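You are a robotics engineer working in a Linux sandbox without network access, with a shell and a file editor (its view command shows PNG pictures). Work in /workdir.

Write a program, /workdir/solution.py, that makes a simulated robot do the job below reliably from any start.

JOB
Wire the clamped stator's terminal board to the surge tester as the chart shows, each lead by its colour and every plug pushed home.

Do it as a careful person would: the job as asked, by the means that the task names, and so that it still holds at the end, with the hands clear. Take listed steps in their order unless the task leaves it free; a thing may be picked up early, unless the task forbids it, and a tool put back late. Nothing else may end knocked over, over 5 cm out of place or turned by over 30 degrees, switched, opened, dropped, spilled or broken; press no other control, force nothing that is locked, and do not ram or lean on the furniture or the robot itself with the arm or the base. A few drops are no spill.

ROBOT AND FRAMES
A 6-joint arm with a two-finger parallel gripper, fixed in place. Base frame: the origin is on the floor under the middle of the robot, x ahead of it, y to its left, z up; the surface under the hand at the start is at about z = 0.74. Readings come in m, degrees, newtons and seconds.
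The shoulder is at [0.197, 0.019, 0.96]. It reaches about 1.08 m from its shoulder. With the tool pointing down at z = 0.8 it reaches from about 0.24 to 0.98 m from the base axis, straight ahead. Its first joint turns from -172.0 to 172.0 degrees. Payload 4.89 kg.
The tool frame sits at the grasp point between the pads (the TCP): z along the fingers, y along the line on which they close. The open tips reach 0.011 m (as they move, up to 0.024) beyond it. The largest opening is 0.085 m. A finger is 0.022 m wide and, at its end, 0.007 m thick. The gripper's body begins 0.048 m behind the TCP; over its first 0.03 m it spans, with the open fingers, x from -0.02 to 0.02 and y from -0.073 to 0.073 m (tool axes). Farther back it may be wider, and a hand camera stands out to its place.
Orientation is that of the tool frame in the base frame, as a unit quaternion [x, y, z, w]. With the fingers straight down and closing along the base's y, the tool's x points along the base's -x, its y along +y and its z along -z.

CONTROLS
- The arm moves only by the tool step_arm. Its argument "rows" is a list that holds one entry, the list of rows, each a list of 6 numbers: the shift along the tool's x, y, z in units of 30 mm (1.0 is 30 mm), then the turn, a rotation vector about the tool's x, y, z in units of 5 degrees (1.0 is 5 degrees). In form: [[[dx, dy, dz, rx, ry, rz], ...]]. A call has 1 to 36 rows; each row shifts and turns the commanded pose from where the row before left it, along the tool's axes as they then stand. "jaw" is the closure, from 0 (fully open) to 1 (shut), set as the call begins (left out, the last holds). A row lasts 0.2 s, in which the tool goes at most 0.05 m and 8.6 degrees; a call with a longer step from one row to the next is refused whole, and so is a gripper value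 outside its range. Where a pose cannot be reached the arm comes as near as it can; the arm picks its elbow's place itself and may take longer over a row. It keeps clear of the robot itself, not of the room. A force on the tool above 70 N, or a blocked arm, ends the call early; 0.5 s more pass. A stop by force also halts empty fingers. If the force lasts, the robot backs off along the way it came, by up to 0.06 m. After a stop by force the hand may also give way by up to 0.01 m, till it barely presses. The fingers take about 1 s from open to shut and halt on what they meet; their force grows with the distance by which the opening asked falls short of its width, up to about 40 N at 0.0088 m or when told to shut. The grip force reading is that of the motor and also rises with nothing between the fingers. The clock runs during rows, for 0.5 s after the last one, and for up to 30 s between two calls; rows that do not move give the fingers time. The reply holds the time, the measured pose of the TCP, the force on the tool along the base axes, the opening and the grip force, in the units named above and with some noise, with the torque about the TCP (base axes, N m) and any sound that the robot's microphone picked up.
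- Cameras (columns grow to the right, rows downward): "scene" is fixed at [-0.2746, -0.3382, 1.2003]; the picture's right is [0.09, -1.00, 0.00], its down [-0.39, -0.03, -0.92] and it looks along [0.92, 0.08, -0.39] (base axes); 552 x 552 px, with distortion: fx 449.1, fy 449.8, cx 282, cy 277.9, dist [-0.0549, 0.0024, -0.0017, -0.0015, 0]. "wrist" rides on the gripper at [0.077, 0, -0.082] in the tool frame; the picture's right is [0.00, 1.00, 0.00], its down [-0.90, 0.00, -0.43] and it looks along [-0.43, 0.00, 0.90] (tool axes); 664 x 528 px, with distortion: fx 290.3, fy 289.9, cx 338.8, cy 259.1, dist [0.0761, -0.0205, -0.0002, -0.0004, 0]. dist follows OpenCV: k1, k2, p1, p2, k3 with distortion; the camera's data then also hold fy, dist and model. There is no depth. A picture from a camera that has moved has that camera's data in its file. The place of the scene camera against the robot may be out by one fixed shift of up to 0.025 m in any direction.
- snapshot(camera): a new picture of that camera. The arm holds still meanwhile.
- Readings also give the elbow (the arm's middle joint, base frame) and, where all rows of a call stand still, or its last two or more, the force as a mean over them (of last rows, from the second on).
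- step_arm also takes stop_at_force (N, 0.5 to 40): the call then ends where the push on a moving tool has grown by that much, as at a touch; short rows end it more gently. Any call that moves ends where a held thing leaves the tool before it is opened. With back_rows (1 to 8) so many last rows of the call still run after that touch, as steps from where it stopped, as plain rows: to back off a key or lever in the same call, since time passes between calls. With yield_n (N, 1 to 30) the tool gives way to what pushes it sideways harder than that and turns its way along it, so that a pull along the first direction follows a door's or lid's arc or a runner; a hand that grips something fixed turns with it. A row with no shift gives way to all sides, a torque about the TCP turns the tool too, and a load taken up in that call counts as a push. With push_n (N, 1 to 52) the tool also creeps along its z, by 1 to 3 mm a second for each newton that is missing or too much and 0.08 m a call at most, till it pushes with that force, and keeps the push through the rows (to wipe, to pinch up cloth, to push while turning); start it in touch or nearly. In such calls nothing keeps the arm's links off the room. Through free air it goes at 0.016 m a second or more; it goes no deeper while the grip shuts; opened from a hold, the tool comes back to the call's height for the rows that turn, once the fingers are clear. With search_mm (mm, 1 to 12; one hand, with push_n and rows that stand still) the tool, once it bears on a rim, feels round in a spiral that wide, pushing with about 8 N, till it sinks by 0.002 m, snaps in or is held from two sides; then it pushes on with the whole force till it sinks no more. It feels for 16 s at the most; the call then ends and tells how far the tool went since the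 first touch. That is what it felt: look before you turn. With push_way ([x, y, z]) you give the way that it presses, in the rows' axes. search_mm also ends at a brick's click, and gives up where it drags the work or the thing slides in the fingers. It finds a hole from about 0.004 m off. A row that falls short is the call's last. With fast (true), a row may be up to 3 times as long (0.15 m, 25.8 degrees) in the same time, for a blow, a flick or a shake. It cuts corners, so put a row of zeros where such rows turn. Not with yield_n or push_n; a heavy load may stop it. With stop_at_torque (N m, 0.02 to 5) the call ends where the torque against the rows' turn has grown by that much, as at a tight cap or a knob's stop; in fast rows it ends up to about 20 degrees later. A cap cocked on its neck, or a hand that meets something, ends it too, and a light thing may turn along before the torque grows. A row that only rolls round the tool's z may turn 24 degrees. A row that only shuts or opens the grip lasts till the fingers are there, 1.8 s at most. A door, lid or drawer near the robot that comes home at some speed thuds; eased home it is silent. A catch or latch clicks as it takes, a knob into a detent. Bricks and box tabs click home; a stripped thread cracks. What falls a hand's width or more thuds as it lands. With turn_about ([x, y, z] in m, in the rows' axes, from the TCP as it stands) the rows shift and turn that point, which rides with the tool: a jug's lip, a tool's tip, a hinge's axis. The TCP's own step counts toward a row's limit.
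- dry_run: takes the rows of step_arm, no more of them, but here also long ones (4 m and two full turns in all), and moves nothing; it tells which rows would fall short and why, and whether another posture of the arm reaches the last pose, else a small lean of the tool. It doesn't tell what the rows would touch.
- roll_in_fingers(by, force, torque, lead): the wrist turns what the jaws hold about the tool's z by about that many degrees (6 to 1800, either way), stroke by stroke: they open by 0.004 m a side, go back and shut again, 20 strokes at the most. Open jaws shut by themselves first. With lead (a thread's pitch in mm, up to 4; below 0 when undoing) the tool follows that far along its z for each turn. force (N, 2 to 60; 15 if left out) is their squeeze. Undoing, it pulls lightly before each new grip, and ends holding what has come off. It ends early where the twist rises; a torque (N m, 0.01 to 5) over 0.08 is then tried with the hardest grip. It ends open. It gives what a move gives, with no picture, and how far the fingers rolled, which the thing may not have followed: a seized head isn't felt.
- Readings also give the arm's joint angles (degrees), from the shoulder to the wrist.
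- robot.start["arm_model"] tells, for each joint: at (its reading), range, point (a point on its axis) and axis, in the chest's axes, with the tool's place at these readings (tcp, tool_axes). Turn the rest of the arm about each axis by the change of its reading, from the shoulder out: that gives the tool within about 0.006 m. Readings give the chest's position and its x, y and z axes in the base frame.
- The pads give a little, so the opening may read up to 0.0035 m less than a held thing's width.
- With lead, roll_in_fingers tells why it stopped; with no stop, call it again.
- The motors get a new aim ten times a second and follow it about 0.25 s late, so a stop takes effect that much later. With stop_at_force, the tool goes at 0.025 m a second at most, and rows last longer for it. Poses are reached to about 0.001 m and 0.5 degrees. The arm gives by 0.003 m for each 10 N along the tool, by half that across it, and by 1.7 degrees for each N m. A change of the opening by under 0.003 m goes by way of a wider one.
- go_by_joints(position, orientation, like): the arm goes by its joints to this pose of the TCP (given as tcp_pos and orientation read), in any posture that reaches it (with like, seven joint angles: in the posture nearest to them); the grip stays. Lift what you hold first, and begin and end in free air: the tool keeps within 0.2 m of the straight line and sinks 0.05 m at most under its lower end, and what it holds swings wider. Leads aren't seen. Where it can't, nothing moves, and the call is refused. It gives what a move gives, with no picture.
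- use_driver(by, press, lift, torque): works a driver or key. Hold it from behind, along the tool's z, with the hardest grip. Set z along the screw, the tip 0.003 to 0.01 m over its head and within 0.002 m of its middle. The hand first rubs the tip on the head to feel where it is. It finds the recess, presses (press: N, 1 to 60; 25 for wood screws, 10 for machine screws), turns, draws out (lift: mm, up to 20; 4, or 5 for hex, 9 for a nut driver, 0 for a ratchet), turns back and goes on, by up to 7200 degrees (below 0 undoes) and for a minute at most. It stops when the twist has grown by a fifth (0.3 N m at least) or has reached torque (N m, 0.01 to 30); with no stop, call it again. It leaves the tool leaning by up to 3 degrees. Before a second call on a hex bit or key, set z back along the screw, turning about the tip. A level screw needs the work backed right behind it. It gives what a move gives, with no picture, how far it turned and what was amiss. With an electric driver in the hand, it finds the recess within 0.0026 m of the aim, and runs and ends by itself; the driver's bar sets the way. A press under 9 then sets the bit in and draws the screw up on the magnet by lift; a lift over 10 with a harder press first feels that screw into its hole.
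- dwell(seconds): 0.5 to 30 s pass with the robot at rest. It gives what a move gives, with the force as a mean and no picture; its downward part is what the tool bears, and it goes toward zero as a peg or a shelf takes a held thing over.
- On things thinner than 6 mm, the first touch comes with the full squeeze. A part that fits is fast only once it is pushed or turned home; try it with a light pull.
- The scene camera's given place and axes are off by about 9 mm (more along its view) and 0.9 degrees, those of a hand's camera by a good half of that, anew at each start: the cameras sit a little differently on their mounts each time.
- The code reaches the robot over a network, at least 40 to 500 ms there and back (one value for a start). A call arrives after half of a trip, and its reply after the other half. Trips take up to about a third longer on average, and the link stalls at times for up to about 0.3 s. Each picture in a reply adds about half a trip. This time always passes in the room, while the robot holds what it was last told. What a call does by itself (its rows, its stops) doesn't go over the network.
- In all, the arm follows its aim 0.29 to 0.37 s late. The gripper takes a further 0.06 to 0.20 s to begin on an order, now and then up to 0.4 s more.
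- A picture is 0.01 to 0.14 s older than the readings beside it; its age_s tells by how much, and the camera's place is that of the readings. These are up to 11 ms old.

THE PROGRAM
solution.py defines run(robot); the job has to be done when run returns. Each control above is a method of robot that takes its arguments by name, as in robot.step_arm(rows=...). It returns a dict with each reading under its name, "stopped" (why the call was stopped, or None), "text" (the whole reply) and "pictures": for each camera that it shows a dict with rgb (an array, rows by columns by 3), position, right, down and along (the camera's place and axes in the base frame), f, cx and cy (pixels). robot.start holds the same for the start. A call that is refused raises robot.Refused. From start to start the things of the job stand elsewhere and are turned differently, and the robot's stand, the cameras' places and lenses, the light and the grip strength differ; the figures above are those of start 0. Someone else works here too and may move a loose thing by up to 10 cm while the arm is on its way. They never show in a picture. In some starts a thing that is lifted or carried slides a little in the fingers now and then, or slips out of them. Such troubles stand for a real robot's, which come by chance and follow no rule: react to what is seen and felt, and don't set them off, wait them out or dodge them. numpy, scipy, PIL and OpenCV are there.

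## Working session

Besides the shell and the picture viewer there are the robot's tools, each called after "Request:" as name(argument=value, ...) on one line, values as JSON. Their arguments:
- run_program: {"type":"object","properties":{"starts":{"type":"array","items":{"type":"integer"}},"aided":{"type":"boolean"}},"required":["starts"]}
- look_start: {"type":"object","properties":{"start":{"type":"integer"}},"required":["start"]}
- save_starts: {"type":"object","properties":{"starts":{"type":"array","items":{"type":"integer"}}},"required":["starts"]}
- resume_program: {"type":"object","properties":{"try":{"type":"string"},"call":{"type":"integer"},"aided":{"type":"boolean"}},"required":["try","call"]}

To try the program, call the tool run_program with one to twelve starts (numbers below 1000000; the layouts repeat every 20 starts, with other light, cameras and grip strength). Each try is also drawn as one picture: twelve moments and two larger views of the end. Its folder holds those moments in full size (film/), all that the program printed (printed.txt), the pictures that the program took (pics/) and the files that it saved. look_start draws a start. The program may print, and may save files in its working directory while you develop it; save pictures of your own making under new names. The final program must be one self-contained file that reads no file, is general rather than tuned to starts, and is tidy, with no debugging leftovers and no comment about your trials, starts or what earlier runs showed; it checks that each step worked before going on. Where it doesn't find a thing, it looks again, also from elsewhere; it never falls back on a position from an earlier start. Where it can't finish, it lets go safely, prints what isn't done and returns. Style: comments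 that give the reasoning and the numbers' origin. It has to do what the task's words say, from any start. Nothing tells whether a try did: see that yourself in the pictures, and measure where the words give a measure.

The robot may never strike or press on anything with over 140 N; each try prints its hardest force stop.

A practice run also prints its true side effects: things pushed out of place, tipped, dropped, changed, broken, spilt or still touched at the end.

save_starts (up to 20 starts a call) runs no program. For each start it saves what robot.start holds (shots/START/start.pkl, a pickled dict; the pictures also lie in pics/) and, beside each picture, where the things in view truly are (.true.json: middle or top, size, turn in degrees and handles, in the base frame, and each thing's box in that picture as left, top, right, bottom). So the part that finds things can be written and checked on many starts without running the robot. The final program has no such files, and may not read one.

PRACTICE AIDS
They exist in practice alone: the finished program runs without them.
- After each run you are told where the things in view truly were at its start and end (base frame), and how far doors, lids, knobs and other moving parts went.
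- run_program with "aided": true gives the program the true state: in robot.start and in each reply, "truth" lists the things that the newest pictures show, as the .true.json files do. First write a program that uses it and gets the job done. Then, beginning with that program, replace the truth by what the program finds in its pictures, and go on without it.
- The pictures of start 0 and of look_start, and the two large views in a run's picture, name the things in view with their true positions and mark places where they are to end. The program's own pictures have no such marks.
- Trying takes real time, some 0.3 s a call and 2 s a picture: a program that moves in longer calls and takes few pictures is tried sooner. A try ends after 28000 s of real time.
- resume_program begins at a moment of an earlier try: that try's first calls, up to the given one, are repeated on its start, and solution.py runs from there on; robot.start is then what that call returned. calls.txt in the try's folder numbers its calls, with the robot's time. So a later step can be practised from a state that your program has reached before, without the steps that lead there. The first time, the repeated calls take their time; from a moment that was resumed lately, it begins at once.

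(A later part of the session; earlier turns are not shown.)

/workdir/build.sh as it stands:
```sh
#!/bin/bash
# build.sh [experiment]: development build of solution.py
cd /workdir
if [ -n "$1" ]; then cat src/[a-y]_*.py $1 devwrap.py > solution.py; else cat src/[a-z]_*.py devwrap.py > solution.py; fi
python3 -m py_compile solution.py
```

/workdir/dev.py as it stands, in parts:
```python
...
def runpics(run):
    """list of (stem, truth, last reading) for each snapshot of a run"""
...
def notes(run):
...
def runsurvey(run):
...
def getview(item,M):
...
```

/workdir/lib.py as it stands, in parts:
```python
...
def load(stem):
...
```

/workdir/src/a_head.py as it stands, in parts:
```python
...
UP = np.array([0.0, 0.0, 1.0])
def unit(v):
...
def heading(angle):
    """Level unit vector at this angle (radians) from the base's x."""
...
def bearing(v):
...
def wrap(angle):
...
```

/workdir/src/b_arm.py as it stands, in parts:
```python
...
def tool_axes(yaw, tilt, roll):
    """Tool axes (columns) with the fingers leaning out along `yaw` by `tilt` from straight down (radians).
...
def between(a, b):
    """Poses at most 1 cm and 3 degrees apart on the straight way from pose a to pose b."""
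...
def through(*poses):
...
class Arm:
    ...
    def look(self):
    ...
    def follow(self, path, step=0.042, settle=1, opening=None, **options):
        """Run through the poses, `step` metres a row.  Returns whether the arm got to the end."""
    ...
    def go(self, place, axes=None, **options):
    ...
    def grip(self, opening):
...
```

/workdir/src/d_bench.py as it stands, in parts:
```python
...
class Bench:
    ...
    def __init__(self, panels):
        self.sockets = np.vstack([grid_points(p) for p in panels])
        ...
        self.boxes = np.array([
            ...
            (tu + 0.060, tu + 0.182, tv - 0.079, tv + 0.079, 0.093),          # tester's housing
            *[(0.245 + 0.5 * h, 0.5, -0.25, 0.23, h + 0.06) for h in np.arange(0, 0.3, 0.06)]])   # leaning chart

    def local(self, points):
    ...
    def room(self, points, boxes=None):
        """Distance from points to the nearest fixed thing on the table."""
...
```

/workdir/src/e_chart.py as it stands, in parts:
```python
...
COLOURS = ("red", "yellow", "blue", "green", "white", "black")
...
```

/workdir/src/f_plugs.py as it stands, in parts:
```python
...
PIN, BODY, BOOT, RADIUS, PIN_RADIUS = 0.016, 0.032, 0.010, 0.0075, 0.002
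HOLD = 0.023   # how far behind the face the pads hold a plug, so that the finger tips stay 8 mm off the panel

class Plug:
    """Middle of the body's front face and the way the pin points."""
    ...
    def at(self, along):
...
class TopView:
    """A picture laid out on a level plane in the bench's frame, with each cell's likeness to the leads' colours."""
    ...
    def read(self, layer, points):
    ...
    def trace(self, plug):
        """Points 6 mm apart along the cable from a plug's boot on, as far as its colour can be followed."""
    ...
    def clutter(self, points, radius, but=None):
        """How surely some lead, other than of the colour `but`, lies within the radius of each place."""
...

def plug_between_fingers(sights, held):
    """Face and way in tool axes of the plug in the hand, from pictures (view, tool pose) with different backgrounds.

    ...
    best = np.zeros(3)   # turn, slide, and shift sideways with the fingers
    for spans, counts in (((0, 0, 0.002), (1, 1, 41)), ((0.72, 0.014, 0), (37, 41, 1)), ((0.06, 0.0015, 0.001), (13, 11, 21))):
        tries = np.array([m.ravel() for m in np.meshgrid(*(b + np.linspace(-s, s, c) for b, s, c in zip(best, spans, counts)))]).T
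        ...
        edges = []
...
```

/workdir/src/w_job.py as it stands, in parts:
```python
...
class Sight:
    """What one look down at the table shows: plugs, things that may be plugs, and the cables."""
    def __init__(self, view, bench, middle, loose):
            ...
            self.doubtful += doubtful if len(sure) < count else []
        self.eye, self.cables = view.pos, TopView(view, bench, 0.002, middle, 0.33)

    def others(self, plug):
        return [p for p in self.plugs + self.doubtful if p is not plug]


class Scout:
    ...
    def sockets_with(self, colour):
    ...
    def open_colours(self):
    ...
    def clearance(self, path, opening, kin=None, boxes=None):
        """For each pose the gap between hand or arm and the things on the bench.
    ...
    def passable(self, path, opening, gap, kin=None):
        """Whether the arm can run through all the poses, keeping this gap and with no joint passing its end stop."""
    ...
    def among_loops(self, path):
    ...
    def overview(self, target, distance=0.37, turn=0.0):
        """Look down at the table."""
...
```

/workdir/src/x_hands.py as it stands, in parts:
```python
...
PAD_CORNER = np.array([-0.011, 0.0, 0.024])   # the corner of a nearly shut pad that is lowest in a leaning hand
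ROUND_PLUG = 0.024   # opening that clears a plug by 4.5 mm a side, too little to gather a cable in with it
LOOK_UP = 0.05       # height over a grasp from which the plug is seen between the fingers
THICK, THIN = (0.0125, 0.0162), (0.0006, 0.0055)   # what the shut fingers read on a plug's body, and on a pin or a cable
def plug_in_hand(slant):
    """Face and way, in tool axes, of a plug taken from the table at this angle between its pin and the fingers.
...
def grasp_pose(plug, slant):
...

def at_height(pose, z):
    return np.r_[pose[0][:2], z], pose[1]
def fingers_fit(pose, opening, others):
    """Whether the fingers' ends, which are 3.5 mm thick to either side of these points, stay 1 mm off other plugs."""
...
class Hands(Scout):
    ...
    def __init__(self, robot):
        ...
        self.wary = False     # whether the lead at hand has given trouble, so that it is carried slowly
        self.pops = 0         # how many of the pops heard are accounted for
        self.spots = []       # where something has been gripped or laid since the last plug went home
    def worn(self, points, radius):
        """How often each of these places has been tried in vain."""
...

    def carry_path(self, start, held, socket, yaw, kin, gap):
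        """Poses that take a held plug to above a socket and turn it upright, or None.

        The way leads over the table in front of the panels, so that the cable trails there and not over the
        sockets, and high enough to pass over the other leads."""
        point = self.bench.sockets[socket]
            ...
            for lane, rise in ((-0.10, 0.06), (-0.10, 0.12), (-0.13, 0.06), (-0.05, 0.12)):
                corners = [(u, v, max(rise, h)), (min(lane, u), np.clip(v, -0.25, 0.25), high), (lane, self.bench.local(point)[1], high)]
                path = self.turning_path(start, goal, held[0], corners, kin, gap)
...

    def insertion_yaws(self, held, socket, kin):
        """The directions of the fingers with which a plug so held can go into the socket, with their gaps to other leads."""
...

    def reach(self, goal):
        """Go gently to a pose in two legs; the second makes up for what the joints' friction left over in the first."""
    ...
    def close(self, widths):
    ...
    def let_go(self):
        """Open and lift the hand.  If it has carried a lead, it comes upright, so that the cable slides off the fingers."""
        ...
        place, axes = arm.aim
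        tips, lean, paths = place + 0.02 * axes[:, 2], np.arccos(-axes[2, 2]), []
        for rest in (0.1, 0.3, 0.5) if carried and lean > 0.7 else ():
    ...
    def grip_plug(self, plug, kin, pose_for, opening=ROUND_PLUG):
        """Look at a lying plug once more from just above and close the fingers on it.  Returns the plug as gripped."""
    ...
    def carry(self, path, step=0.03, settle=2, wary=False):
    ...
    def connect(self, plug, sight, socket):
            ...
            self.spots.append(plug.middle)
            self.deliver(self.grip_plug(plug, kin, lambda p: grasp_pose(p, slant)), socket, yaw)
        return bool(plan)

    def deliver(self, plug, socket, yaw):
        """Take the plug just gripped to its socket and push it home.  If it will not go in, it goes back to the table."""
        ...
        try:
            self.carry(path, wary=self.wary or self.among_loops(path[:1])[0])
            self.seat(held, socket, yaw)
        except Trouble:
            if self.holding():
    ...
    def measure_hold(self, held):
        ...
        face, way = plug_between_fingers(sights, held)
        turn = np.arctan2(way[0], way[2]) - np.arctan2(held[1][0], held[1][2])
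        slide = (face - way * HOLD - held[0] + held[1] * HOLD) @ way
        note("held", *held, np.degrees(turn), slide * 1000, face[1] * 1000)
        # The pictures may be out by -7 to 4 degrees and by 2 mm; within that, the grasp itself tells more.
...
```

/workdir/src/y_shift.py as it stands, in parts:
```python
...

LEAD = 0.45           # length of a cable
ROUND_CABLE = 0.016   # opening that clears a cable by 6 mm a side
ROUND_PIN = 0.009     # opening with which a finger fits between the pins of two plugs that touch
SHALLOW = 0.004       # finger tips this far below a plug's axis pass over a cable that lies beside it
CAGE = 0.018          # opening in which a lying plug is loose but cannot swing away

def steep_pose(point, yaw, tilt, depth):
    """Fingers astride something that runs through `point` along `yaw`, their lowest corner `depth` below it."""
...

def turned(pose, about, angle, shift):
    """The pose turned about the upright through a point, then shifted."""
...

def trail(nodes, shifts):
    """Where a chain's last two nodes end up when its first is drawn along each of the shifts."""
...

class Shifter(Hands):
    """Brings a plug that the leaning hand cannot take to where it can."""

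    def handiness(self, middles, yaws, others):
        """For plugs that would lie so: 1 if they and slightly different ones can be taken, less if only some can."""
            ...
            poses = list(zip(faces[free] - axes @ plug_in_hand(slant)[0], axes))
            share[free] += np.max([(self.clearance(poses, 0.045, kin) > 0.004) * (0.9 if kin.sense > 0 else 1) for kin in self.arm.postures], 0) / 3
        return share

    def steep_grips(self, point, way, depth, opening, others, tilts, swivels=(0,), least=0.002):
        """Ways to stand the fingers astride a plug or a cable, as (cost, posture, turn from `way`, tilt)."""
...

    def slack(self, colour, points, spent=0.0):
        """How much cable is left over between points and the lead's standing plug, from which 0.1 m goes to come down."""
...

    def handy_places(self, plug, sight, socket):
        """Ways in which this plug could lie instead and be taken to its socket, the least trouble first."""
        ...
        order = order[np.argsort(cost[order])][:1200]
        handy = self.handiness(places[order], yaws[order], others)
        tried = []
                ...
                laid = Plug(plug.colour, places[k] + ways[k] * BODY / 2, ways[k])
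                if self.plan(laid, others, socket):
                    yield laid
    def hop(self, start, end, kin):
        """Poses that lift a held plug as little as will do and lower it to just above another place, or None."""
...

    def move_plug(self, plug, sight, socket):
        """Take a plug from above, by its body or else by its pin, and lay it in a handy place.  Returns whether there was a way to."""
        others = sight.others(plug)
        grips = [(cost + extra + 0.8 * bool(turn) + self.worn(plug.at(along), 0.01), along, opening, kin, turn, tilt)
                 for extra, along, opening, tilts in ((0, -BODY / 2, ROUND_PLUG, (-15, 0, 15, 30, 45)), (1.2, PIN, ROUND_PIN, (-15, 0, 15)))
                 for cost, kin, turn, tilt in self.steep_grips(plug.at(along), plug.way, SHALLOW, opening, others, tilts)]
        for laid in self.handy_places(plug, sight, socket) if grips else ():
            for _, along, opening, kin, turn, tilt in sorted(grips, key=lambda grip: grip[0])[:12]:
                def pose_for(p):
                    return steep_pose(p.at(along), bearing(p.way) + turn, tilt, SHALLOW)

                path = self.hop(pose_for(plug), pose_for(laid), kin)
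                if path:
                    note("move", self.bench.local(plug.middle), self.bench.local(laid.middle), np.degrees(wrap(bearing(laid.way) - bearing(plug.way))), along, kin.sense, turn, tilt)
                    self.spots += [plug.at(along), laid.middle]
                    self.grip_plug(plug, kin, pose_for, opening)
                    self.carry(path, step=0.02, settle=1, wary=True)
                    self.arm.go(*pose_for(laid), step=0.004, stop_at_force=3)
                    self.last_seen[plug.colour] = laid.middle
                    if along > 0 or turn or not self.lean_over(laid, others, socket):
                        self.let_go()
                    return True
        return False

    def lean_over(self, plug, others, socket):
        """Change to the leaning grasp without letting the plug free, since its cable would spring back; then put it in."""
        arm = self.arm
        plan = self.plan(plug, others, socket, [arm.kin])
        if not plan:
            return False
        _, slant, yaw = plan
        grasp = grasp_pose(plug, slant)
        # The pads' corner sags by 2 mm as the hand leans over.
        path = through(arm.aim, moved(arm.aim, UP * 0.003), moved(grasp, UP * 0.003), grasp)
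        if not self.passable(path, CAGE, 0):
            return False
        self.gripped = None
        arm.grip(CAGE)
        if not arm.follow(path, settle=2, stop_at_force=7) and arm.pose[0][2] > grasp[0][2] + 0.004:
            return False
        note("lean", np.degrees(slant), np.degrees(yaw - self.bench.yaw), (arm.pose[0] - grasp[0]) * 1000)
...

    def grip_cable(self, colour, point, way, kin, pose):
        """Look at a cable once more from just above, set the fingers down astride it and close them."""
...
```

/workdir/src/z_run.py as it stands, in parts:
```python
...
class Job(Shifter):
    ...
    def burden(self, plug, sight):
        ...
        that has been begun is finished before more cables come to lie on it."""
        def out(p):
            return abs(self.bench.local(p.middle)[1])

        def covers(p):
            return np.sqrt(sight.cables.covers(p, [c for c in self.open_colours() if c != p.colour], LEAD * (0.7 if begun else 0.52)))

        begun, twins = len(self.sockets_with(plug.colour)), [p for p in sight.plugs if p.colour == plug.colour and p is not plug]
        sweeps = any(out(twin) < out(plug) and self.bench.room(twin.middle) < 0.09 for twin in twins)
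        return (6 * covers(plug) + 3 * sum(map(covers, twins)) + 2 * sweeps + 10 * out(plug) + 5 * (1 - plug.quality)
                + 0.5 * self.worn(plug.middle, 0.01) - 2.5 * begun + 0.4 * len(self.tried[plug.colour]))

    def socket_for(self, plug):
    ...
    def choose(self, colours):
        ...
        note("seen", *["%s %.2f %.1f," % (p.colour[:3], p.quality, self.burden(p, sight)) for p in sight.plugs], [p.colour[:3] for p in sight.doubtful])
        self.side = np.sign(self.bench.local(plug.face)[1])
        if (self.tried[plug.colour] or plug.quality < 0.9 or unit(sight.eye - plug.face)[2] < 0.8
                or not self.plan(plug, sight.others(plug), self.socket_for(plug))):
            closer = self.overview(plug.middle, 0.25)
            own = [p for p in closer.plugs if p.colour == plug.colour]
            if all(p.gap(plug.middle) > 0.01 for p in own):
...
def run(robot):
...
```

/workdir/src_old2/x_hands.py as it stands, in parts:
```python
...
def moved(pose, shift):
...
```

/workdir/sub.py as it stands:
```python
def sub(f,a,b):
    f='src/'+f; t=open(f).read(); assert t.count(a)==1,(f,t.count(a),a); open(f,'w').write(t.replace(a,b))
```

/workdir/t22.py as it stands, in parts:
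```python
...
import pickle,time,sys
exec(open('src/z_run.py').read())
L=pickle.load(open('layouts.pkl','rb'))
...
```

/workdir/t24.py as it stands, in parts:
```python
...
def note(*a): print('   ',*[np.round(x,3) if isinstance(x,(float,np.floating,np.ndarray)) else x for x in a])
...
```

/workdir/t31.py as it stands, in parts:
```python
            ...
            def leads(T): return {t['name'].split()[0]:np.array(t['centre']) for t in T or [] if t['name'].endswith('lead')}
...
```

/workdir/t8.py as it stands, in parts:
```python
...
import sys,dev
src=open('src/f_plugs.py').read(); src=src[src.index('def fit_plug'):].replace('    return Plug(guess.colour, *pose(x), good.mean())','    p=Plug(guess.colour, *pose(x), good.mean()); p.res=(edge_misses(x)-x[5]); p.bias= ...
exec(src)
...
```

View /workdir/v/a.png

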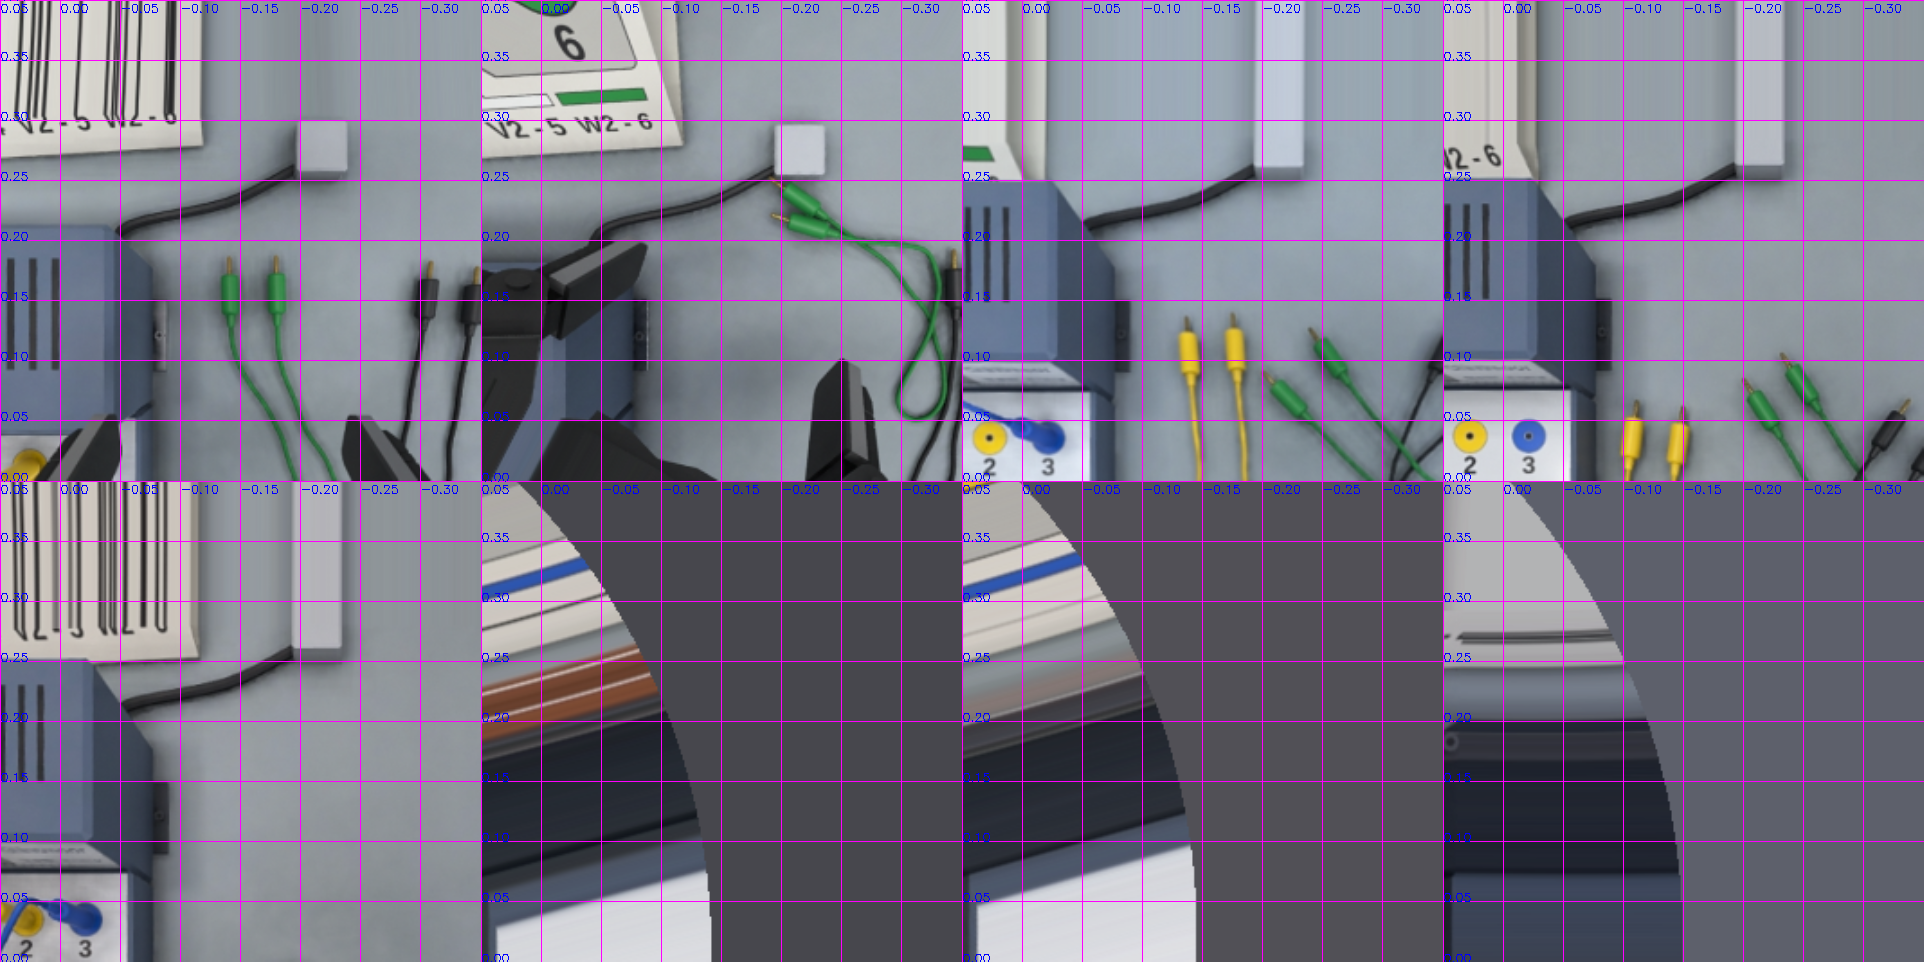

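```bash
cd /workdir; cat > e1.py <<'E'
from sub import sub
sub('d_bench.py','''            *[(0.245''','''            (tu + 0.200, tu + 0.260, tv - 0.192, tv - 0.050, 0.008),          # its mains cord
            (tu + 0.250, tu + 0.292, tv - 0.237, tv - 0.192, 0.022),          # and the box that this runs to
            *[(0.245''')
# --- Sight
sub('w_job.py','''        self.eye, self.cables = view.pos, TopView(view, bench, 0.002, middle, 0.33)

    def others(self, plug):
        return [p for p in self.plugs + self.doubtful if p is not plug]
''','''        self.bench, self.loose, self.eye, self.cables = bench, loose, view.pos, TopView(view, bench, 0.002, middle, 0.33)

    def others(self, plug):
        return [p for p in self.plugs + self.doubtful if p is not plug]

    def twins(self, plug):
        return [p for p in self.plugs if p.colour == plug.colour and p is not plug]

    def covers(self, plug):
        """How often other loose leads pass over this plug's share of its cable."""
        share = 0.52 if self.loose[plug.colour] == 2 else 0.7
        return self.cables.covers(plug, [colour for colour in self.loose if colour != plug.colour], share * LEAD)

    def sweeps(self, plug):
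        """Whether this plug's twin lies between it and a unit, against which its cable would sweep the twin."""
        return any(self.bench.room(twin.middle) < min(0.09, self.bench.room(plug.middle)) for twin in self.twins(plug))
''')
sub('f_plugs.py','''HOLD = 0.023 ''','''LEAD = 0.45    # length of a cable
HOLD = 0.023 ''')
sub('y_shift.py','''LEAD = 0.45           # length of a cable
''','')
sub('z_run.py','''        def out(p):
            return abs(self.bench.local(p.middle)[1])

        def covers(p):
            return np.sqrt(sight.cables.covers(p, [c for c in self.open_colours() if c != p.colour], LEAD * (0.7 if begun else 0.52)))

        begun, twins = len(self.sockets_with(plug.colour)), [p for p in sight.plugs if p.colour == plug.colour and p is not plug]
        sweeps = any(out(twin) < out(plug) and self.bench.room(twin.middle) < 0.09 for twin in twins)
        return (6 * covers(plug) + 3 * sum(map(covers, twins)) + 2 * sweeps + 10 * out(plug) + 5 * (1 - plug.quality)
                + 0.5 * self.worn(plug.middle, 0.01) - 2.5 * begun + 0.4 * len(self.tried[plug.colour]))
''','''        covers = 6 * np.sqrt(sight.covers(plug)) + 3 * np.sqrt(sum(map(sight.covers, sight.twins(plug))))
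        return (covers + 2 * sight.sweeps(plug) + 10 * abs(self.bench.local(plug.middle)[1]) + 5 * (1 - plug.quality)
                + 0.5 * self.worn(plug.middle, 0.01) - 2.5 * len(self.sockets_with(plug.colour)) + 0.4 * len(self.tried[plug.colour]))
''')
sub('z_run.py','''        self.side = np.sign(self.bench.local(plug.face)[1])
        if (self.tried[plug.colour] or''','''        self.side = np.sign(self.bench.local(plug.face)[1])
        self.threaded = any(map(sight.covers, [plug] + sight.twins(plug)))
        if (self.tried[plug.colour] or''')
sub('z_run.py','''            closer = self.overview(plug.middle, 0.25)
''','''            # While nothing can be done, the look moves along the cable, of which the fingers hide much.
            back = 0.06 * (self.tried[plug.colour].count(None) % 3)
            closer = self.overview(plug.middle - plug.way * back, 0.25 + back / 2)
''')
sub('x_hands.py','''np.arccos(-axes[2, 2]), []''','''np.arccos(np.clip(-axes[2, 2], -1, 1)), []''')
sub('x_hands.py','''        self.pops = 0 ''','''        self.threaded = False   # whether another lead passes over the one at hand
        self.pops = 0 ''')
E
python3 e1.py; cat > t36.py <<'E'
from t22 import *
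from multiprocessing import Pool
def one(run):
    M,b=runsurvey(run); P=runpics(run); out=[]; done={}
    N=notes(run).split('\n'); seen=None
    for l in N:
        w=l.split()
        if len(w)<5: continue
        if w[3]=='seen': seen=int(w[1][1:])
        if w[3]=='==':
            col=w[4]
            if col not in done and seen:
                done[col]=0
                v=getview(P[seen-1],M); sv=np.sign(b.local(v.pos)[1])
                S=Sight(v,b,b.at(0.05,0.33*sv),{c:2-done.get(c,0) for c in COLOURS if done.get(c,0)<2})
                out.append('%s%s'%(col[:3],[S.covers(p) for p in S.plugs if p.colour==col]))
        if w[3]=='flat': done[col]+=1
    return run[5:]+' '+' '.join(out)
for r in Pool(2).map(one,sorted(glob.glob('runs/016_*'))): print(r)
E
time python3 t36.py
```

```text
016_start20 blu[0, 0] red[0, 0] whi[0, 0] yel[0, 0] gre[1, 0] bla[0, 0]
016_start21 blu[0, 0] red[0, 0] whi[0, 0] yel[0, 0] gre[1, 0] bla[0]
016_start26 blu[0, 0] red[0, 0] whi[0, 0] yel[0, 0] gre[0, 0] bla[0, 0]
016_start28 blu[0, 0] red[0, 0] whi[0, 0] yel[0, 0] gre[0, 0] bla[0, 0]
016_start29 blu[0, 0] red[0, 0] whi[0, 0] yel[0, 0] gre[0, 0] bla[0, 0]
016_start31 blu[0, 0] red[0, 0] whi[0, 0] yel[0, 0] gre[0, 0] bla[0, 0]
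016_start33 blu[0, 0] red[0, 0] whi[0, 0] yel[0, 0] gre[0, 0] bla[0, 0]
016_start34 blu[1, 0] red[0, 1] whi[0, 0] yel[0, 0] bla[1, 0] gre[1, 0]
016_start35 blu[0, 0] red[0, 0] whi[0] yel[0, 0] gre[0, 0] bla[0, 0]
016_start36 yel[1, 0] gre[0, 0] bla[0, 0] blu[0, 0] red[0, 0] whi[0, 0]
016_start37 blu[0, 0] red[0, 0] whi[0, 0] yel[0, 0] gre[0, 0] bla[0, 0]
016_start38 whi[0, 0] red[1, 0] blu[0, 0] yel[0, 0] gre[0, 0] bla[0, 0]
real	3m10.063s
user	5m44.712s
sys	0m2.112s
```

```bash
cd /workdir; cat t30.py; grep -E "seen|==" runs/016_start20/notes.txt | grep -B1 "== green" | head -3;  grep -E "seen|==" runs/016_start36/notes.txt | head -3; grep -E "seen|==" runs/016_start38/notes.txt | head -12
```

```text
from dev import *
import sys
# t30.py cols RUN:pic,... : traces and covers
ims=[]
for a in sys.argv[2:]:
    run,ks=a.split(':'); run='runs/'+run; P=runpics(run); M,b=runsurvey(run)
    for k in ks.split(','):
        v=getview(P[int(k)-1],M); sd=np.sign(b.local(v.pos)[1]); mid=b.at(0.05,0.33*sd)
        S=Sight(v,b,mid,{c:2 for c in COLOURS}); im=cv2.resize(v.rgb[:,:,::-1],None,fx=2,fy=2,interpolation=cv2.INTER_CUBIC); pts=[]
        for p in S.plugs:
            line=S.cables.trace(p); uv=v.project(line)*2+0.5; pts.append(uv); pts.append(v.project(p.at(0.02))[None]*2)
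            for q in uv[::3]: cv2.circle(im,tuple(q.round().astype(int)),1,(255,0,255),-1)
            cv2.putText(im,str(S.cables.covers(p,[c for c in COLOURS if c!=p.colour],0.234)),tuple((v.project(p.at(0.02))*2).astype(int)),0,0.6,(255,0,255),2)
        c=np.vstack(pts); c=((c.min(0)+c.max(0))/2).astype(int); x0=np.clip(c[0]-230,0,1328-460); y0=np.clip(c[1]-300,0,1056-600)
        im=im[y0:y0+600,x0:x0+460].copy(); cv2.putText(im,run[9:]+' '+k,(3,16),0,0.6,(255,0,255),2); ims.append(im)
mont(ims,'v/a.png',int(sys.argv[1]),1)
[251 p48 t775.2] seen gre 0.94 9.2, gre 0.94 6.9, bla 1.00 14.6, bla 1.00 12.2, []
[251 p48 t775.2] == green 11 move_plug 2 0
--
[17 p8 t49.6] seen yel 0.94 10.8, yel 0.94 5.5, gre 1.00 10.9, gre 1.00 9.1, bla 1.00 15.2, bla 0.97 17.3, []
[17 p8 t49.6] == yellow 7 connect 2 0
[38 p12 t105.4] seen yel 1.00 6.1, gre 1.00 2.4, gre 1.00 4.8, bla 1.00 13.1, bla 0.97 12.9, []
[17 p8 t54.6] seen red 0.94 6.2, red 1.00 9.3, blu 1.00 5.4, blu 1.00 10.7, whi 1.00 4.3, whi 1.00 4.7, []
[17 p8 t54.6] == white 2 connect 2 0
[38 p12 t116.6] seen red 1.00 8.9, red 1.00 6.2, blu 1.00 13.7, blu 0.97 11.5, whi 1.00 7.7, []
[38 p12 t116.6] == red 3 connect 2 0
[59 p16 t177.8] seen red 1.00 6.4, blu 1.00 15.1, blu 1.00 17.5, whi 0.97 1.8, []
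[59 p16 t177.8] == white 10 connect 1 0
[82 p20 t265.6] seen red 1.00 0.4, blu 1.00 11.4, blu 1.00 13.7, []
[82 p20 t265.6] == red 6 connect 1 0
[104 p24 t348.0] seen blu 1.00 2.4, blu 1.00 4.7, []
[104 p24 t348.0] == blue 5 connect 2 0
[125 p28 t406.8] seen blu 1.00 0.2, []
[125 p28 t406.8] == blue 8 connect 1 0
```

```bash
cd /workdir; python3 t30.py 4 016_start20:48 016_start21:45 016_start36:8 016_start38:8,12 016_start34:9,7
```

```text
(no output)
```

View /workdir/v/a.png

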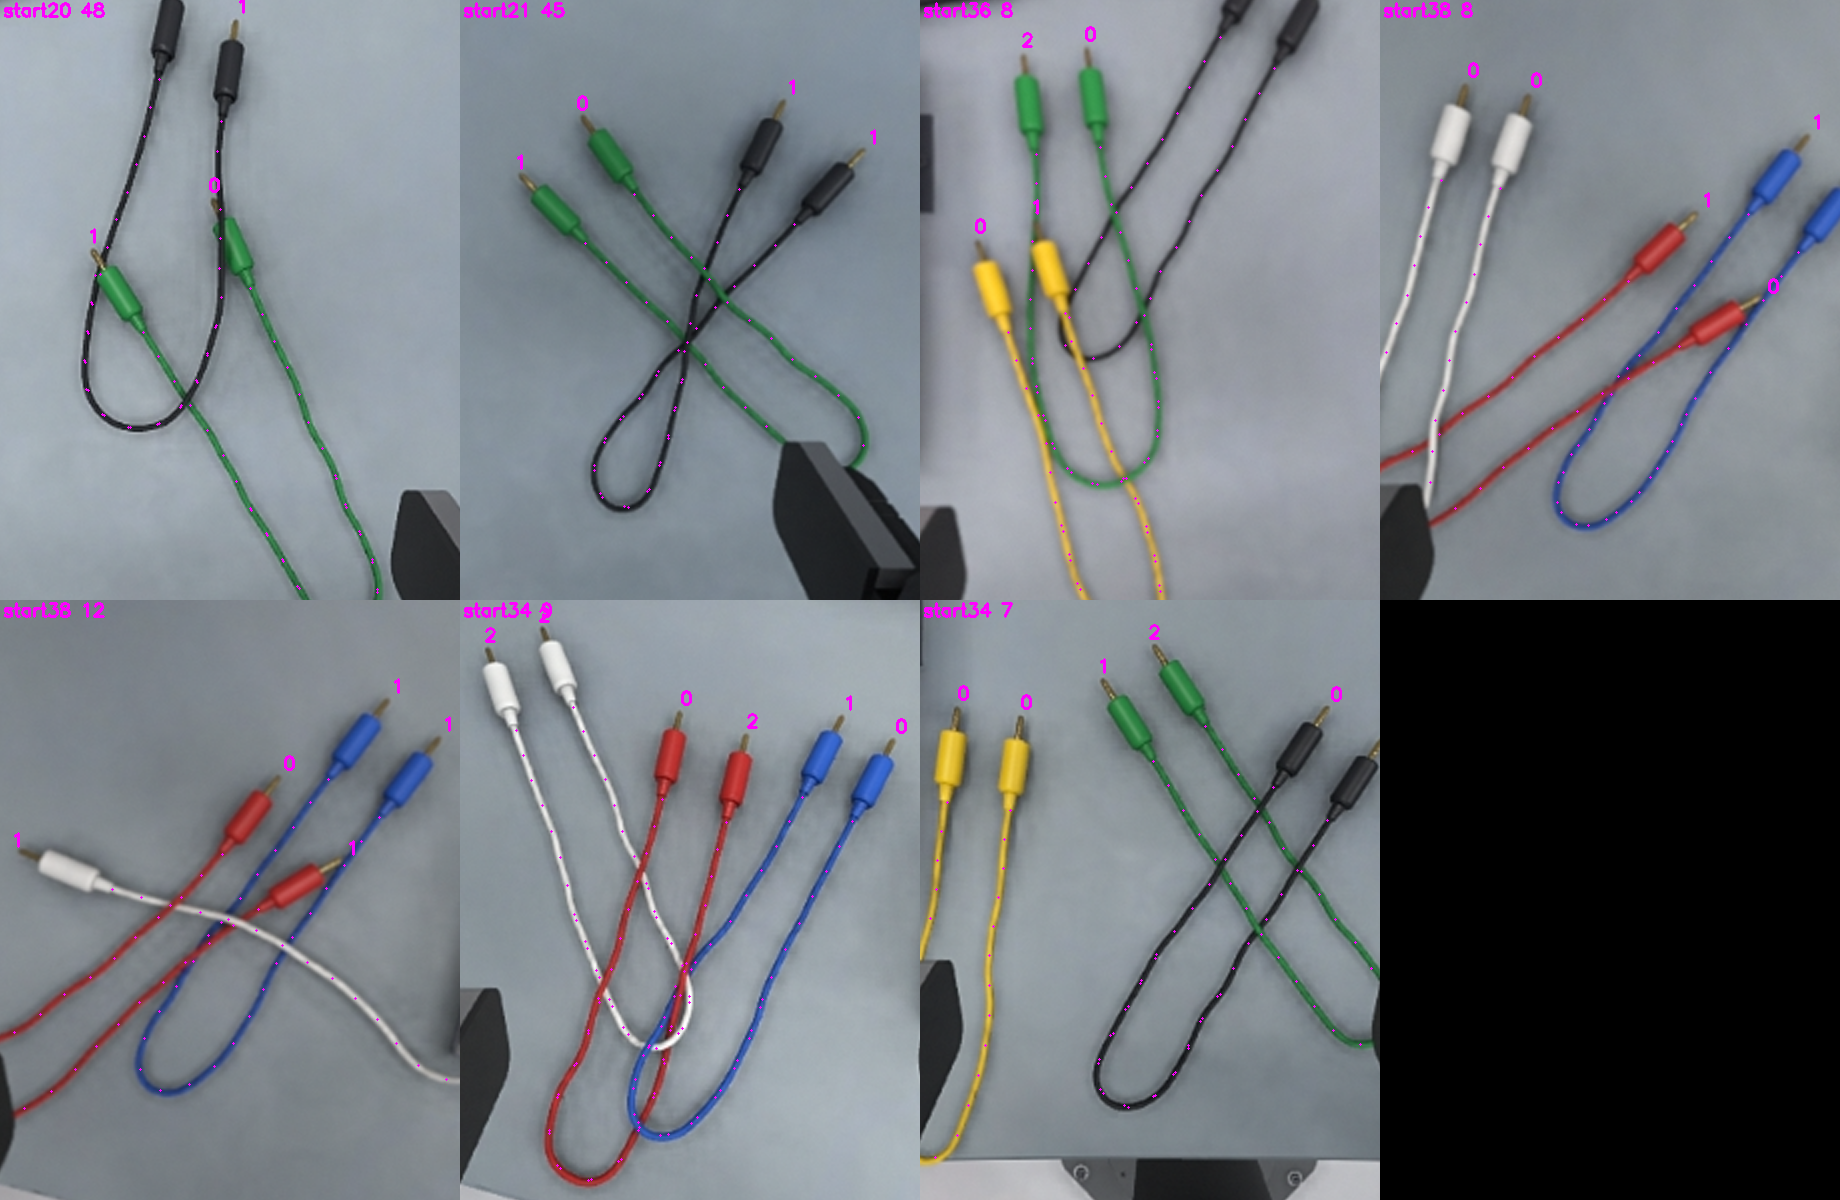

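```bash
cd /workdir; cat > e2.py <<'E'
from sub import sub
# --- lifting clear
sub('x_hands.py','''    def carry_path(self, start, held, socket, yaw, kin, gap):
        """Poses that take a held plug to above a socket and turn it upright, or None.

        The way leads over the table in front of the panels, so that the cable trails there and not over the
        sockets, and high enough to pass over the other leads."""''','''    def carry_path(self, start, held, socket, yaw, kin, gap, detour=()):
        """Poses that take a held plug to above a socket and turn it upright, or None.

        After the corners of the detour, if any, the way leads over the table in front of the panels, so that the
        cable trails there and not over the sockets, and high enough to pass over the other leads."""''')
sub('x_hands.py','''corners = [(u, v, max(rise, h)), (min(lane, u),''','''corners = [(u, v, max(rise, h)), *detour, (min(lane, u),''')
sub('x_hands.py','''    def insertion_yaws(''','''    def lifting_path(self, start, held, socket, yaw, kin, landing):
        """A carry that first lifts the whole lead clear and lets its far plug down at `landing`, or None.

        The hand rises over the cable, so that what lies across it slides off nearly in its place.  At 0.46 m the
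        far plug touches down; drawn toward the robot, it tips over so that its pin points away."""
        u, v, _ = self.bench.local(start[0] + start[1] @ (held[0] - 0.13 * held[1]))
        to_u, to_v, _ = self.bench.local(landing)
        for top, back in product((0.6, 0.55), (0.2, 0.12)):
            path = self.carry_path(start, held, socket, yaw, kin, 0.002,
                                   [(u, v, 0.3), (u, v, top), (to_u, to_v, top), (to_u, to_v, 0.46), (to_u - back, to_v, 0.27)])
            if path:
                return path
        return None

    def insertion_yaws(''')
s=open('src/y_shift.py').read()
a=s.index('    def handiness('); b=s.index('    def steep_grips(')
hand=s[a:b]; open('src/y_shift.py','w').write(s[:a]+s[b:])
sub('x_hands.py','''    def reach(self, goal):''',hand+'''    def landing(self, plug, sight):
        """A free and handy place for this plug's twin if their lead has to be lifted clear, else None.

        A lead that is threaded through another would carry that along like a ring on a string."""
        bench = self.bench
        if self.sockets_with(plug.colour) or not (self.threaded or sight.sweeps(plug)):
            return None
        side = np.sign(bench.local(plug.middle)[1])
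        places = np.array([bench.at(u, v * side, RADIUS) for u in np.arange(0.06, 0.19, 0.03) for v in np.arange(0.24, 0.46, 0.03)])
        # The plug comes to lie up to 9 cm nearer than it touches down, and some 2 cm to either side.
        rests = [places - bench.away * back + bench.left * aside for back, aside in ((0.03, 0), (0.06, -0.02), (0.06, 0.02), (0.09, 0))]
        others = [p for p in sight.others(plug) if p.colour != plug.colour]
        cost = sum(1.5 * (1 - self.handiness(rest, np.full(len(rest), bench.yaw), others)) + sight.cables.clutter(rest, 0.02, plug.colour)
                   + 20 * np.maximum(0.07 - bench.room(rest), 0) for rest in rests)
        return places[(cost + 4 * np.linalg.norm(places - plug.middle, axis=1)).argmin()]

    def reach(self, goal):''')
sub('x_hands.py','''lambda p: grasp_pose(p, slant)), socket, yaw)''','''lambda p: grasp_pose(p, slant)), socket, yaw, self.landing(plug, sight))''')
sub('x_hands.py','''    def deliver(self, plug, socket, yaw):''','''    def deliver(self, plug, socket, yaw, landing):''')
sub('x_hands.py','''        try:
            self.carry(path, wary=self.wary or self.among_loops(path[:1])[0])
''','''        lifting = landing is not None and self.lifting_path(arm.aim, held, socket, yaw, arm.kin, landing)
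        note("lift", landing is not None and self.bench.local(landing), bool(lifting)) if landing is not None else 0
        try:
            self.carry(lifting or path, wary=bool(lifting) or self.wary or self.among_loops(path[:1])[0])
''')
# --- move_plug
s=open('src/y_shift.py').read()
a=s.index('def steep_pose('); b=s.index('def turned(')
s=s[:a]+'''def steep_pose(point, yaw, tilt, depth, bank=0.0):
    """Fingers astride something that runs through `point` along `yaw`, their lowest corner `depth` below it.

    The hand leans along it by `tilt` and across it by `bank`."""
    lowest = PAD_CORNER[2] * np.cos(tilt) - PAD_CORNER[0] * abs(np.sin(tilt))
    turn = Rot.from_rotvec(heading(yaw) * bank).as_matrix()
    return point + turn @ (UP * (lowest - depth) - heading(yaw) * 0.02 * np.sin(tilt)), turn @ tool_axes(yaw, tilt, np.pi)


'''+s[b:]
a=s.index('def trail('); b=s.index('class Shifter(')
s=s[:a]+s[b:]
a=s.index('    def steep_grips('); b=s.index('    def slack(')
s=s[:a]+'''    def steep_grips(self, point, way, depth, opening, others, tilts, swivels=(0,), bank=0.0, least=0.002):
        """Ways to stand the fingers astride a plug or a cable, as (cost, posture, turn from `way`, tilt)."""
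        grips = []
        for kin in self.arm.postures:
            tries = [(back + swivel, tilt) for back in (0, np.pi) for swivel in swivels for tilt in np.radians(tilts)]
            poses = [steep_pose(point, bearing(way) + turn, tilt, depth, bank) for turn, tilt in tries]
            gaps = np.min([self.clearance([moved(pose, UP * up) for pose in poses], opening, kin) for up in (0.003, 0.025, LOOK_UP)], 0)
            grips += [(abs(tilt - 0.2) + 2 * abs(np.sin(turn)) + 0.4 * (kin is not self.arm.kin) + 100 * max(0.008 - gap, 0), kin, turn, tilt)
                      for (turn, tilt), pose, gap in zip(tries, poses, gaps) if gap > least and fingers_fit(pose, opening, others)]
        return sorted(grips, key=lambda grip: grip[0])

'''+s[b:]
a=s.index('    def move_plug('); b=s.index('    def grip_cable(')
s=s[:a]+'''    def move_plug(self, plug, sight, socket):
        """Take a plug from above, by its body or else by its pin, and lay it in a handy place.  Returns whether there was a way to."""
        others = sight.others(plug)
        # Close to a unit the hand may bank away from it, at the price of a shallower grip.
        grips = [(cost + extra + 0.8 * bool(turn) + 0.8 * bool(bank) + self.worn(plug.at(along), 0.01), along, opening, kin, turn, tilt, depth, bank)
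                 for extra, along, opening, tilts in ((0, -BODY / 2, ROUND_PLUG, (-15, 0, 15, 30, 45)), (1.2, PIN, ROUND_PIN, (-15, 0, 15)))
                 for depth, bank in ((SHALLOW, 0), (0.0025, 0.26), (0.0025, -0.26))
                 for cost, kin, turn, tilt in self.steep_grips(plug.at(along), plug.way, depth, opening, others, tilts, bank=bank)]
        grips = sorted(grips, key=lambda grip: grip[0])[:16]
        # A plug that is let go turns back by half; so first come the grips from which the hand can lean over without that.
        groups = [([kin], [g for g in grips if g[1] < 0 and g[3] is kin and not g[4] and g[0] < grips[0][0] + 1]) for kin in self.arm.postures]
        for postures, group in sorted((g for g in groups if g[1]), key=lambda g: g[1][0][0]) + [(None, grips)]:
            for laid in self.handy_places(plug, sight, socket, postures) if group else ():
                for _, along, opening, kin, turn, tilt, depth, bank in group:
                    def pose_for(p):
                        return steep_pose(p.at(along), bearing(p.way) + turn, tilt, depth, bank * (p is not laid))

                    path = self.hop(pose_for(plug), pose_for(laid), kin)
                    if path:
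                        note("move", self.bench.local(plug.middle), self.bench.local(laid.middle), np.degrees(wrap(bearing(laid.way) - bearing(plug.way))), along, kin.sense, turn, tilt, bank, bool(postures))
                        self.spots += [plug.at(along), laid.middle]
                        self.grip_plug(plug, kin, pose_for, opening)
                        self.carry(path, step=0.02, settle=1, wary=True)
                        self.arm.go(*pose_for(laid), step=0.004, stop_at_force=3)
                        self.last_seen[plug.colour] = laid.middle
                        if not postures or not self.lean_over(laid, others, socket, self.landing(plug, sight)):
                            self.let_go()
                        return True
        return False

    def lean_over(self, plug, others, socket, landing):
        """Change to the leaning grasp without letting the plug free, since its cable would spring back; then put it in."""
        arm = self.arm
        plan = self.plan(plug, others, socket, [arm.kin])
        if not plan:
            return False
        _, slant, yaw = plan
        grasp, held = grasp_pose(plug, slant), plug_in_hand(slant)
        # The pads' corner sags by 2 mm as the hand leans over.
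        path = through(arm.aim, moved(arm.aim, UP * 0.003), moved(grasp, UP * 0.003), grasp)
        if not self.passable(path, CAGE, 0):
            return False
        face = plug.face
        for _ in range(2):
            self.gripped = None
            arm.grip(CAGE)
            if not arm.follow(path, settle=2, stop_at_force=7) and arm.pose[0][2] > grasp[0][2] + 0.004:
                return False
            note("lean", np.degrees(slant), np.degrees(yaw - self.bench.yaw), (arm.pose[0] - grasp[0]) * 1000)
            self.close(THICK)
            # While it was loose, its cable may have drawn the plug along the fingers; then they take hold anew.
            slide = slip(held, plug_between_fingers([(arm.look(), arm.pose)], held, 0.1))[1]
            note("caged", slide * 1000)
            grasp = moved(grasp, plug.way * slide)
            if abs(slide) < 0.003 or not self.passable([grasp], CAGE, 0):
                break
            face, path = face + plug.way * slide, [grasp]
        self.deliver(Plug(plug.colour, face, heading(bearing(arm.pose[1][:, 2]))), socket, yaw, landing)
        return True

    def draw_cable(self, plug, sight, socket):
        """Take a plug's cable and draw the plug along the table.  Returns whether there was a way to.

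        The cable is stiff: over up to 0.1 m the plug follows as if on a rod and keeps two thirds of a turn.  From
        farther off it can only be pulled."""
        bench, line, others = self.bench, sight.cables.trace(plug), sight.others(plug)
        moves = np.array(list(product(np.arange(-1.75, 1.76, 0.35), (0.05, 0.08, 0.12, 0.16, 0.21), (-1, -0.5, 0, 0.5, 1))))
        options, last = [], -9
        for i in range(4, min(len(line) - 2, 40)):
            point, way = line[i], unit(line[i - 2] - line[i + 2])
            beside = np.array([point + way * a + np.cross(UP, way) * b for a in (-0.01, 0, 0.01) for b in (-0.0105, 0.0105)])
            if i < last + 4 or bench.local(point)[0] < -0.2 or sight.cables.clutter(beside, 0.0035).max() > 0.5:
                continue
            grips = self.steep_grips(point, way, 0.001, ROUND_CABLE, others + [plug], (-15, 0, 15, 30, 45, 60), (0, -0.4, 0.4), least=0.004)
            if not grips:
                continue
            last = i
            angles, lengths, twists = moves[(i < 17) | (np.abs(moves[:, 0]) < 0.8) & (np.abs(moves[:, 0] - moves[:, 2]) < 0.4)].T
            ends = point + np.array([heading(bearing(-way) + a) * d for a, d in zip(angles, lengths)])
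            middles = ends + Rot.from_rotvec(np.outer(0.67 * twists, UP)).apply(plug.middle - point)
            handy = self.handiness(middles, bearing(plug.way) + 0.67 * twists, others)
            good = (bench.local(ends)[:, 0] > -0.19) & (np.abs(bench.local(ends)[:, 1]) < 0.5) & (handy > 0.25)
            good &= self.slack(plug.colour, ends, 0.006 * i) > min(0, self.slack(plug.colour, point, 0.006 * i))
            good &= np.linalg.norm(middles - plug.middle, axis=1) > 0.025
            cost = grips[0][0] + 0.02 * i + self.worn(point, 0.015) + 3 * lengths + 0.3 * np.abs(angles) + 0.5 * np.abs(twists) + 3 * (1 - handy)
            options += [(cost[k], point, way, grips, ends[k] - point, twists[k], middles[k]) for k in np.flatnonzero(good)]
        for _, point, way, grips, shift, twist, middle in sorted(options, key=lambda o: o[0])[:150]:
            for _, kin, turn, tilt in grips[:4]:
                pose = steep_pose(point, bearing(way) + turn, tilt, 0.001)
                end = turned(pose, point, twist, shift + UP * 0.008)
                if self.passable(between(moved(pose, UP * 0.008), end), ROUND_CABLE, 0.003, kin):
                    note("draw", len(line), bench.local(point), shift @ bench.frame.T, bench.local(middle), kin.sense, turn, tilt, twist)
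                    self.spots.append(point)
                    self.grip_cable(plug.colour, point, way, kin, pose)
                    self.arm.go(*moved(self.arm.aim, UP * 0.008), settle=0)
                    self.arm.go(*end, step=0.02, stop_at_force=5)
                    self.let_go()
                    self.last_seen[plug.colour] = middle
                    return True
        return False

'''+s[b:]
open('src/y_shift.py','w').write(s)
sub('y_shift.py','''    def handy_places(self, plug, sight, socket):''','''    def handy_places(self, plug, sight, socket, postures):''')
sub('y_shift.py','''handy = self.handiness(places[order], yaws[order], others)''','''handy = self.handiness(places[order], yaws[order], others, postures)''')
sub('y_shift.py','''if self.plan(laid, others, socket):''','''if self.plan(laid, others, socket, postures):''')
sub('x_hands.py','''    def handiness(self, middles, yaws, others):''','''    def handiness(self, middles, yaws, others, postures=None):''')
sub('x_hands.py','''(0.9 if kin.sense > 0 else 1) for kin in self.arm.postures], 0) / 3''','''(0.9 if kin.sense > 0 else 1)
                                   for kin in postures or self.arm.postures], 0) / 3''')
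sub('x_hands.py','''        turn = np.arctan2(way[0], way[2]) - np.arctan2(held[1][0], held[1][2])
        slide = (face - way * HOLD - held[0] + held[1] * HOLD) @ way
''','''        turn, slide = slip(held, (face, way))
''')
sub('x_hands.py','''def at_height(''','''def slip(held, now):
    """By how much a plug has turned in the fingers, and how far it has slid out of them."""
    (face, way), (new_face, new_way) = held, now
    return np.arctan2(new_way[0], new_way[2]) - np.arctan2(way[0], way[2]), (new_face - face - HOLD * (new_way - way)) @ new_way


def at_height(''')
sub('f_plugs.py','''def plug_between_fingers(sights, held):''','''def plug_between_fingers(sights, held, most_turn=0.72):''')
sub('f_plugs.py','''((0.72, 0.014, 0), (37, 41, 1))''','''((most_turn, 0.014, 0), (37, 41, 1))''')
E
python3 e2.py; ./build.sh; python3 - <<'E'
import pickle
L=pickle.load(open('/workdir/layouts.pkl','rb')); print(type(L),len(L[0])); print(L[0][1][:2])
E
```

```text
<class 'dict'> 2
[{'name': 'red test lead', 'centre': [0.843, -0.057, 0.743], 'corners': [[0.771, 0.009, 0.742], [0.898, -0.156, 0.747], [0.928, -0.132, 0.747], [0.793, 0.029, 0.742]], 'top_z': 0.747, 'box': [187, 254, 261, 276]}, {'name': 'red plug', 'centre': [0.945, -0.153, 0.747], 'size': [0.015, 0.015, 0.058], 'yaw': -141.0, 'tilt': 90, 'foot_top_z': [0.74, 0.755], 'box': [254, 249, 271, 256]}]
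```

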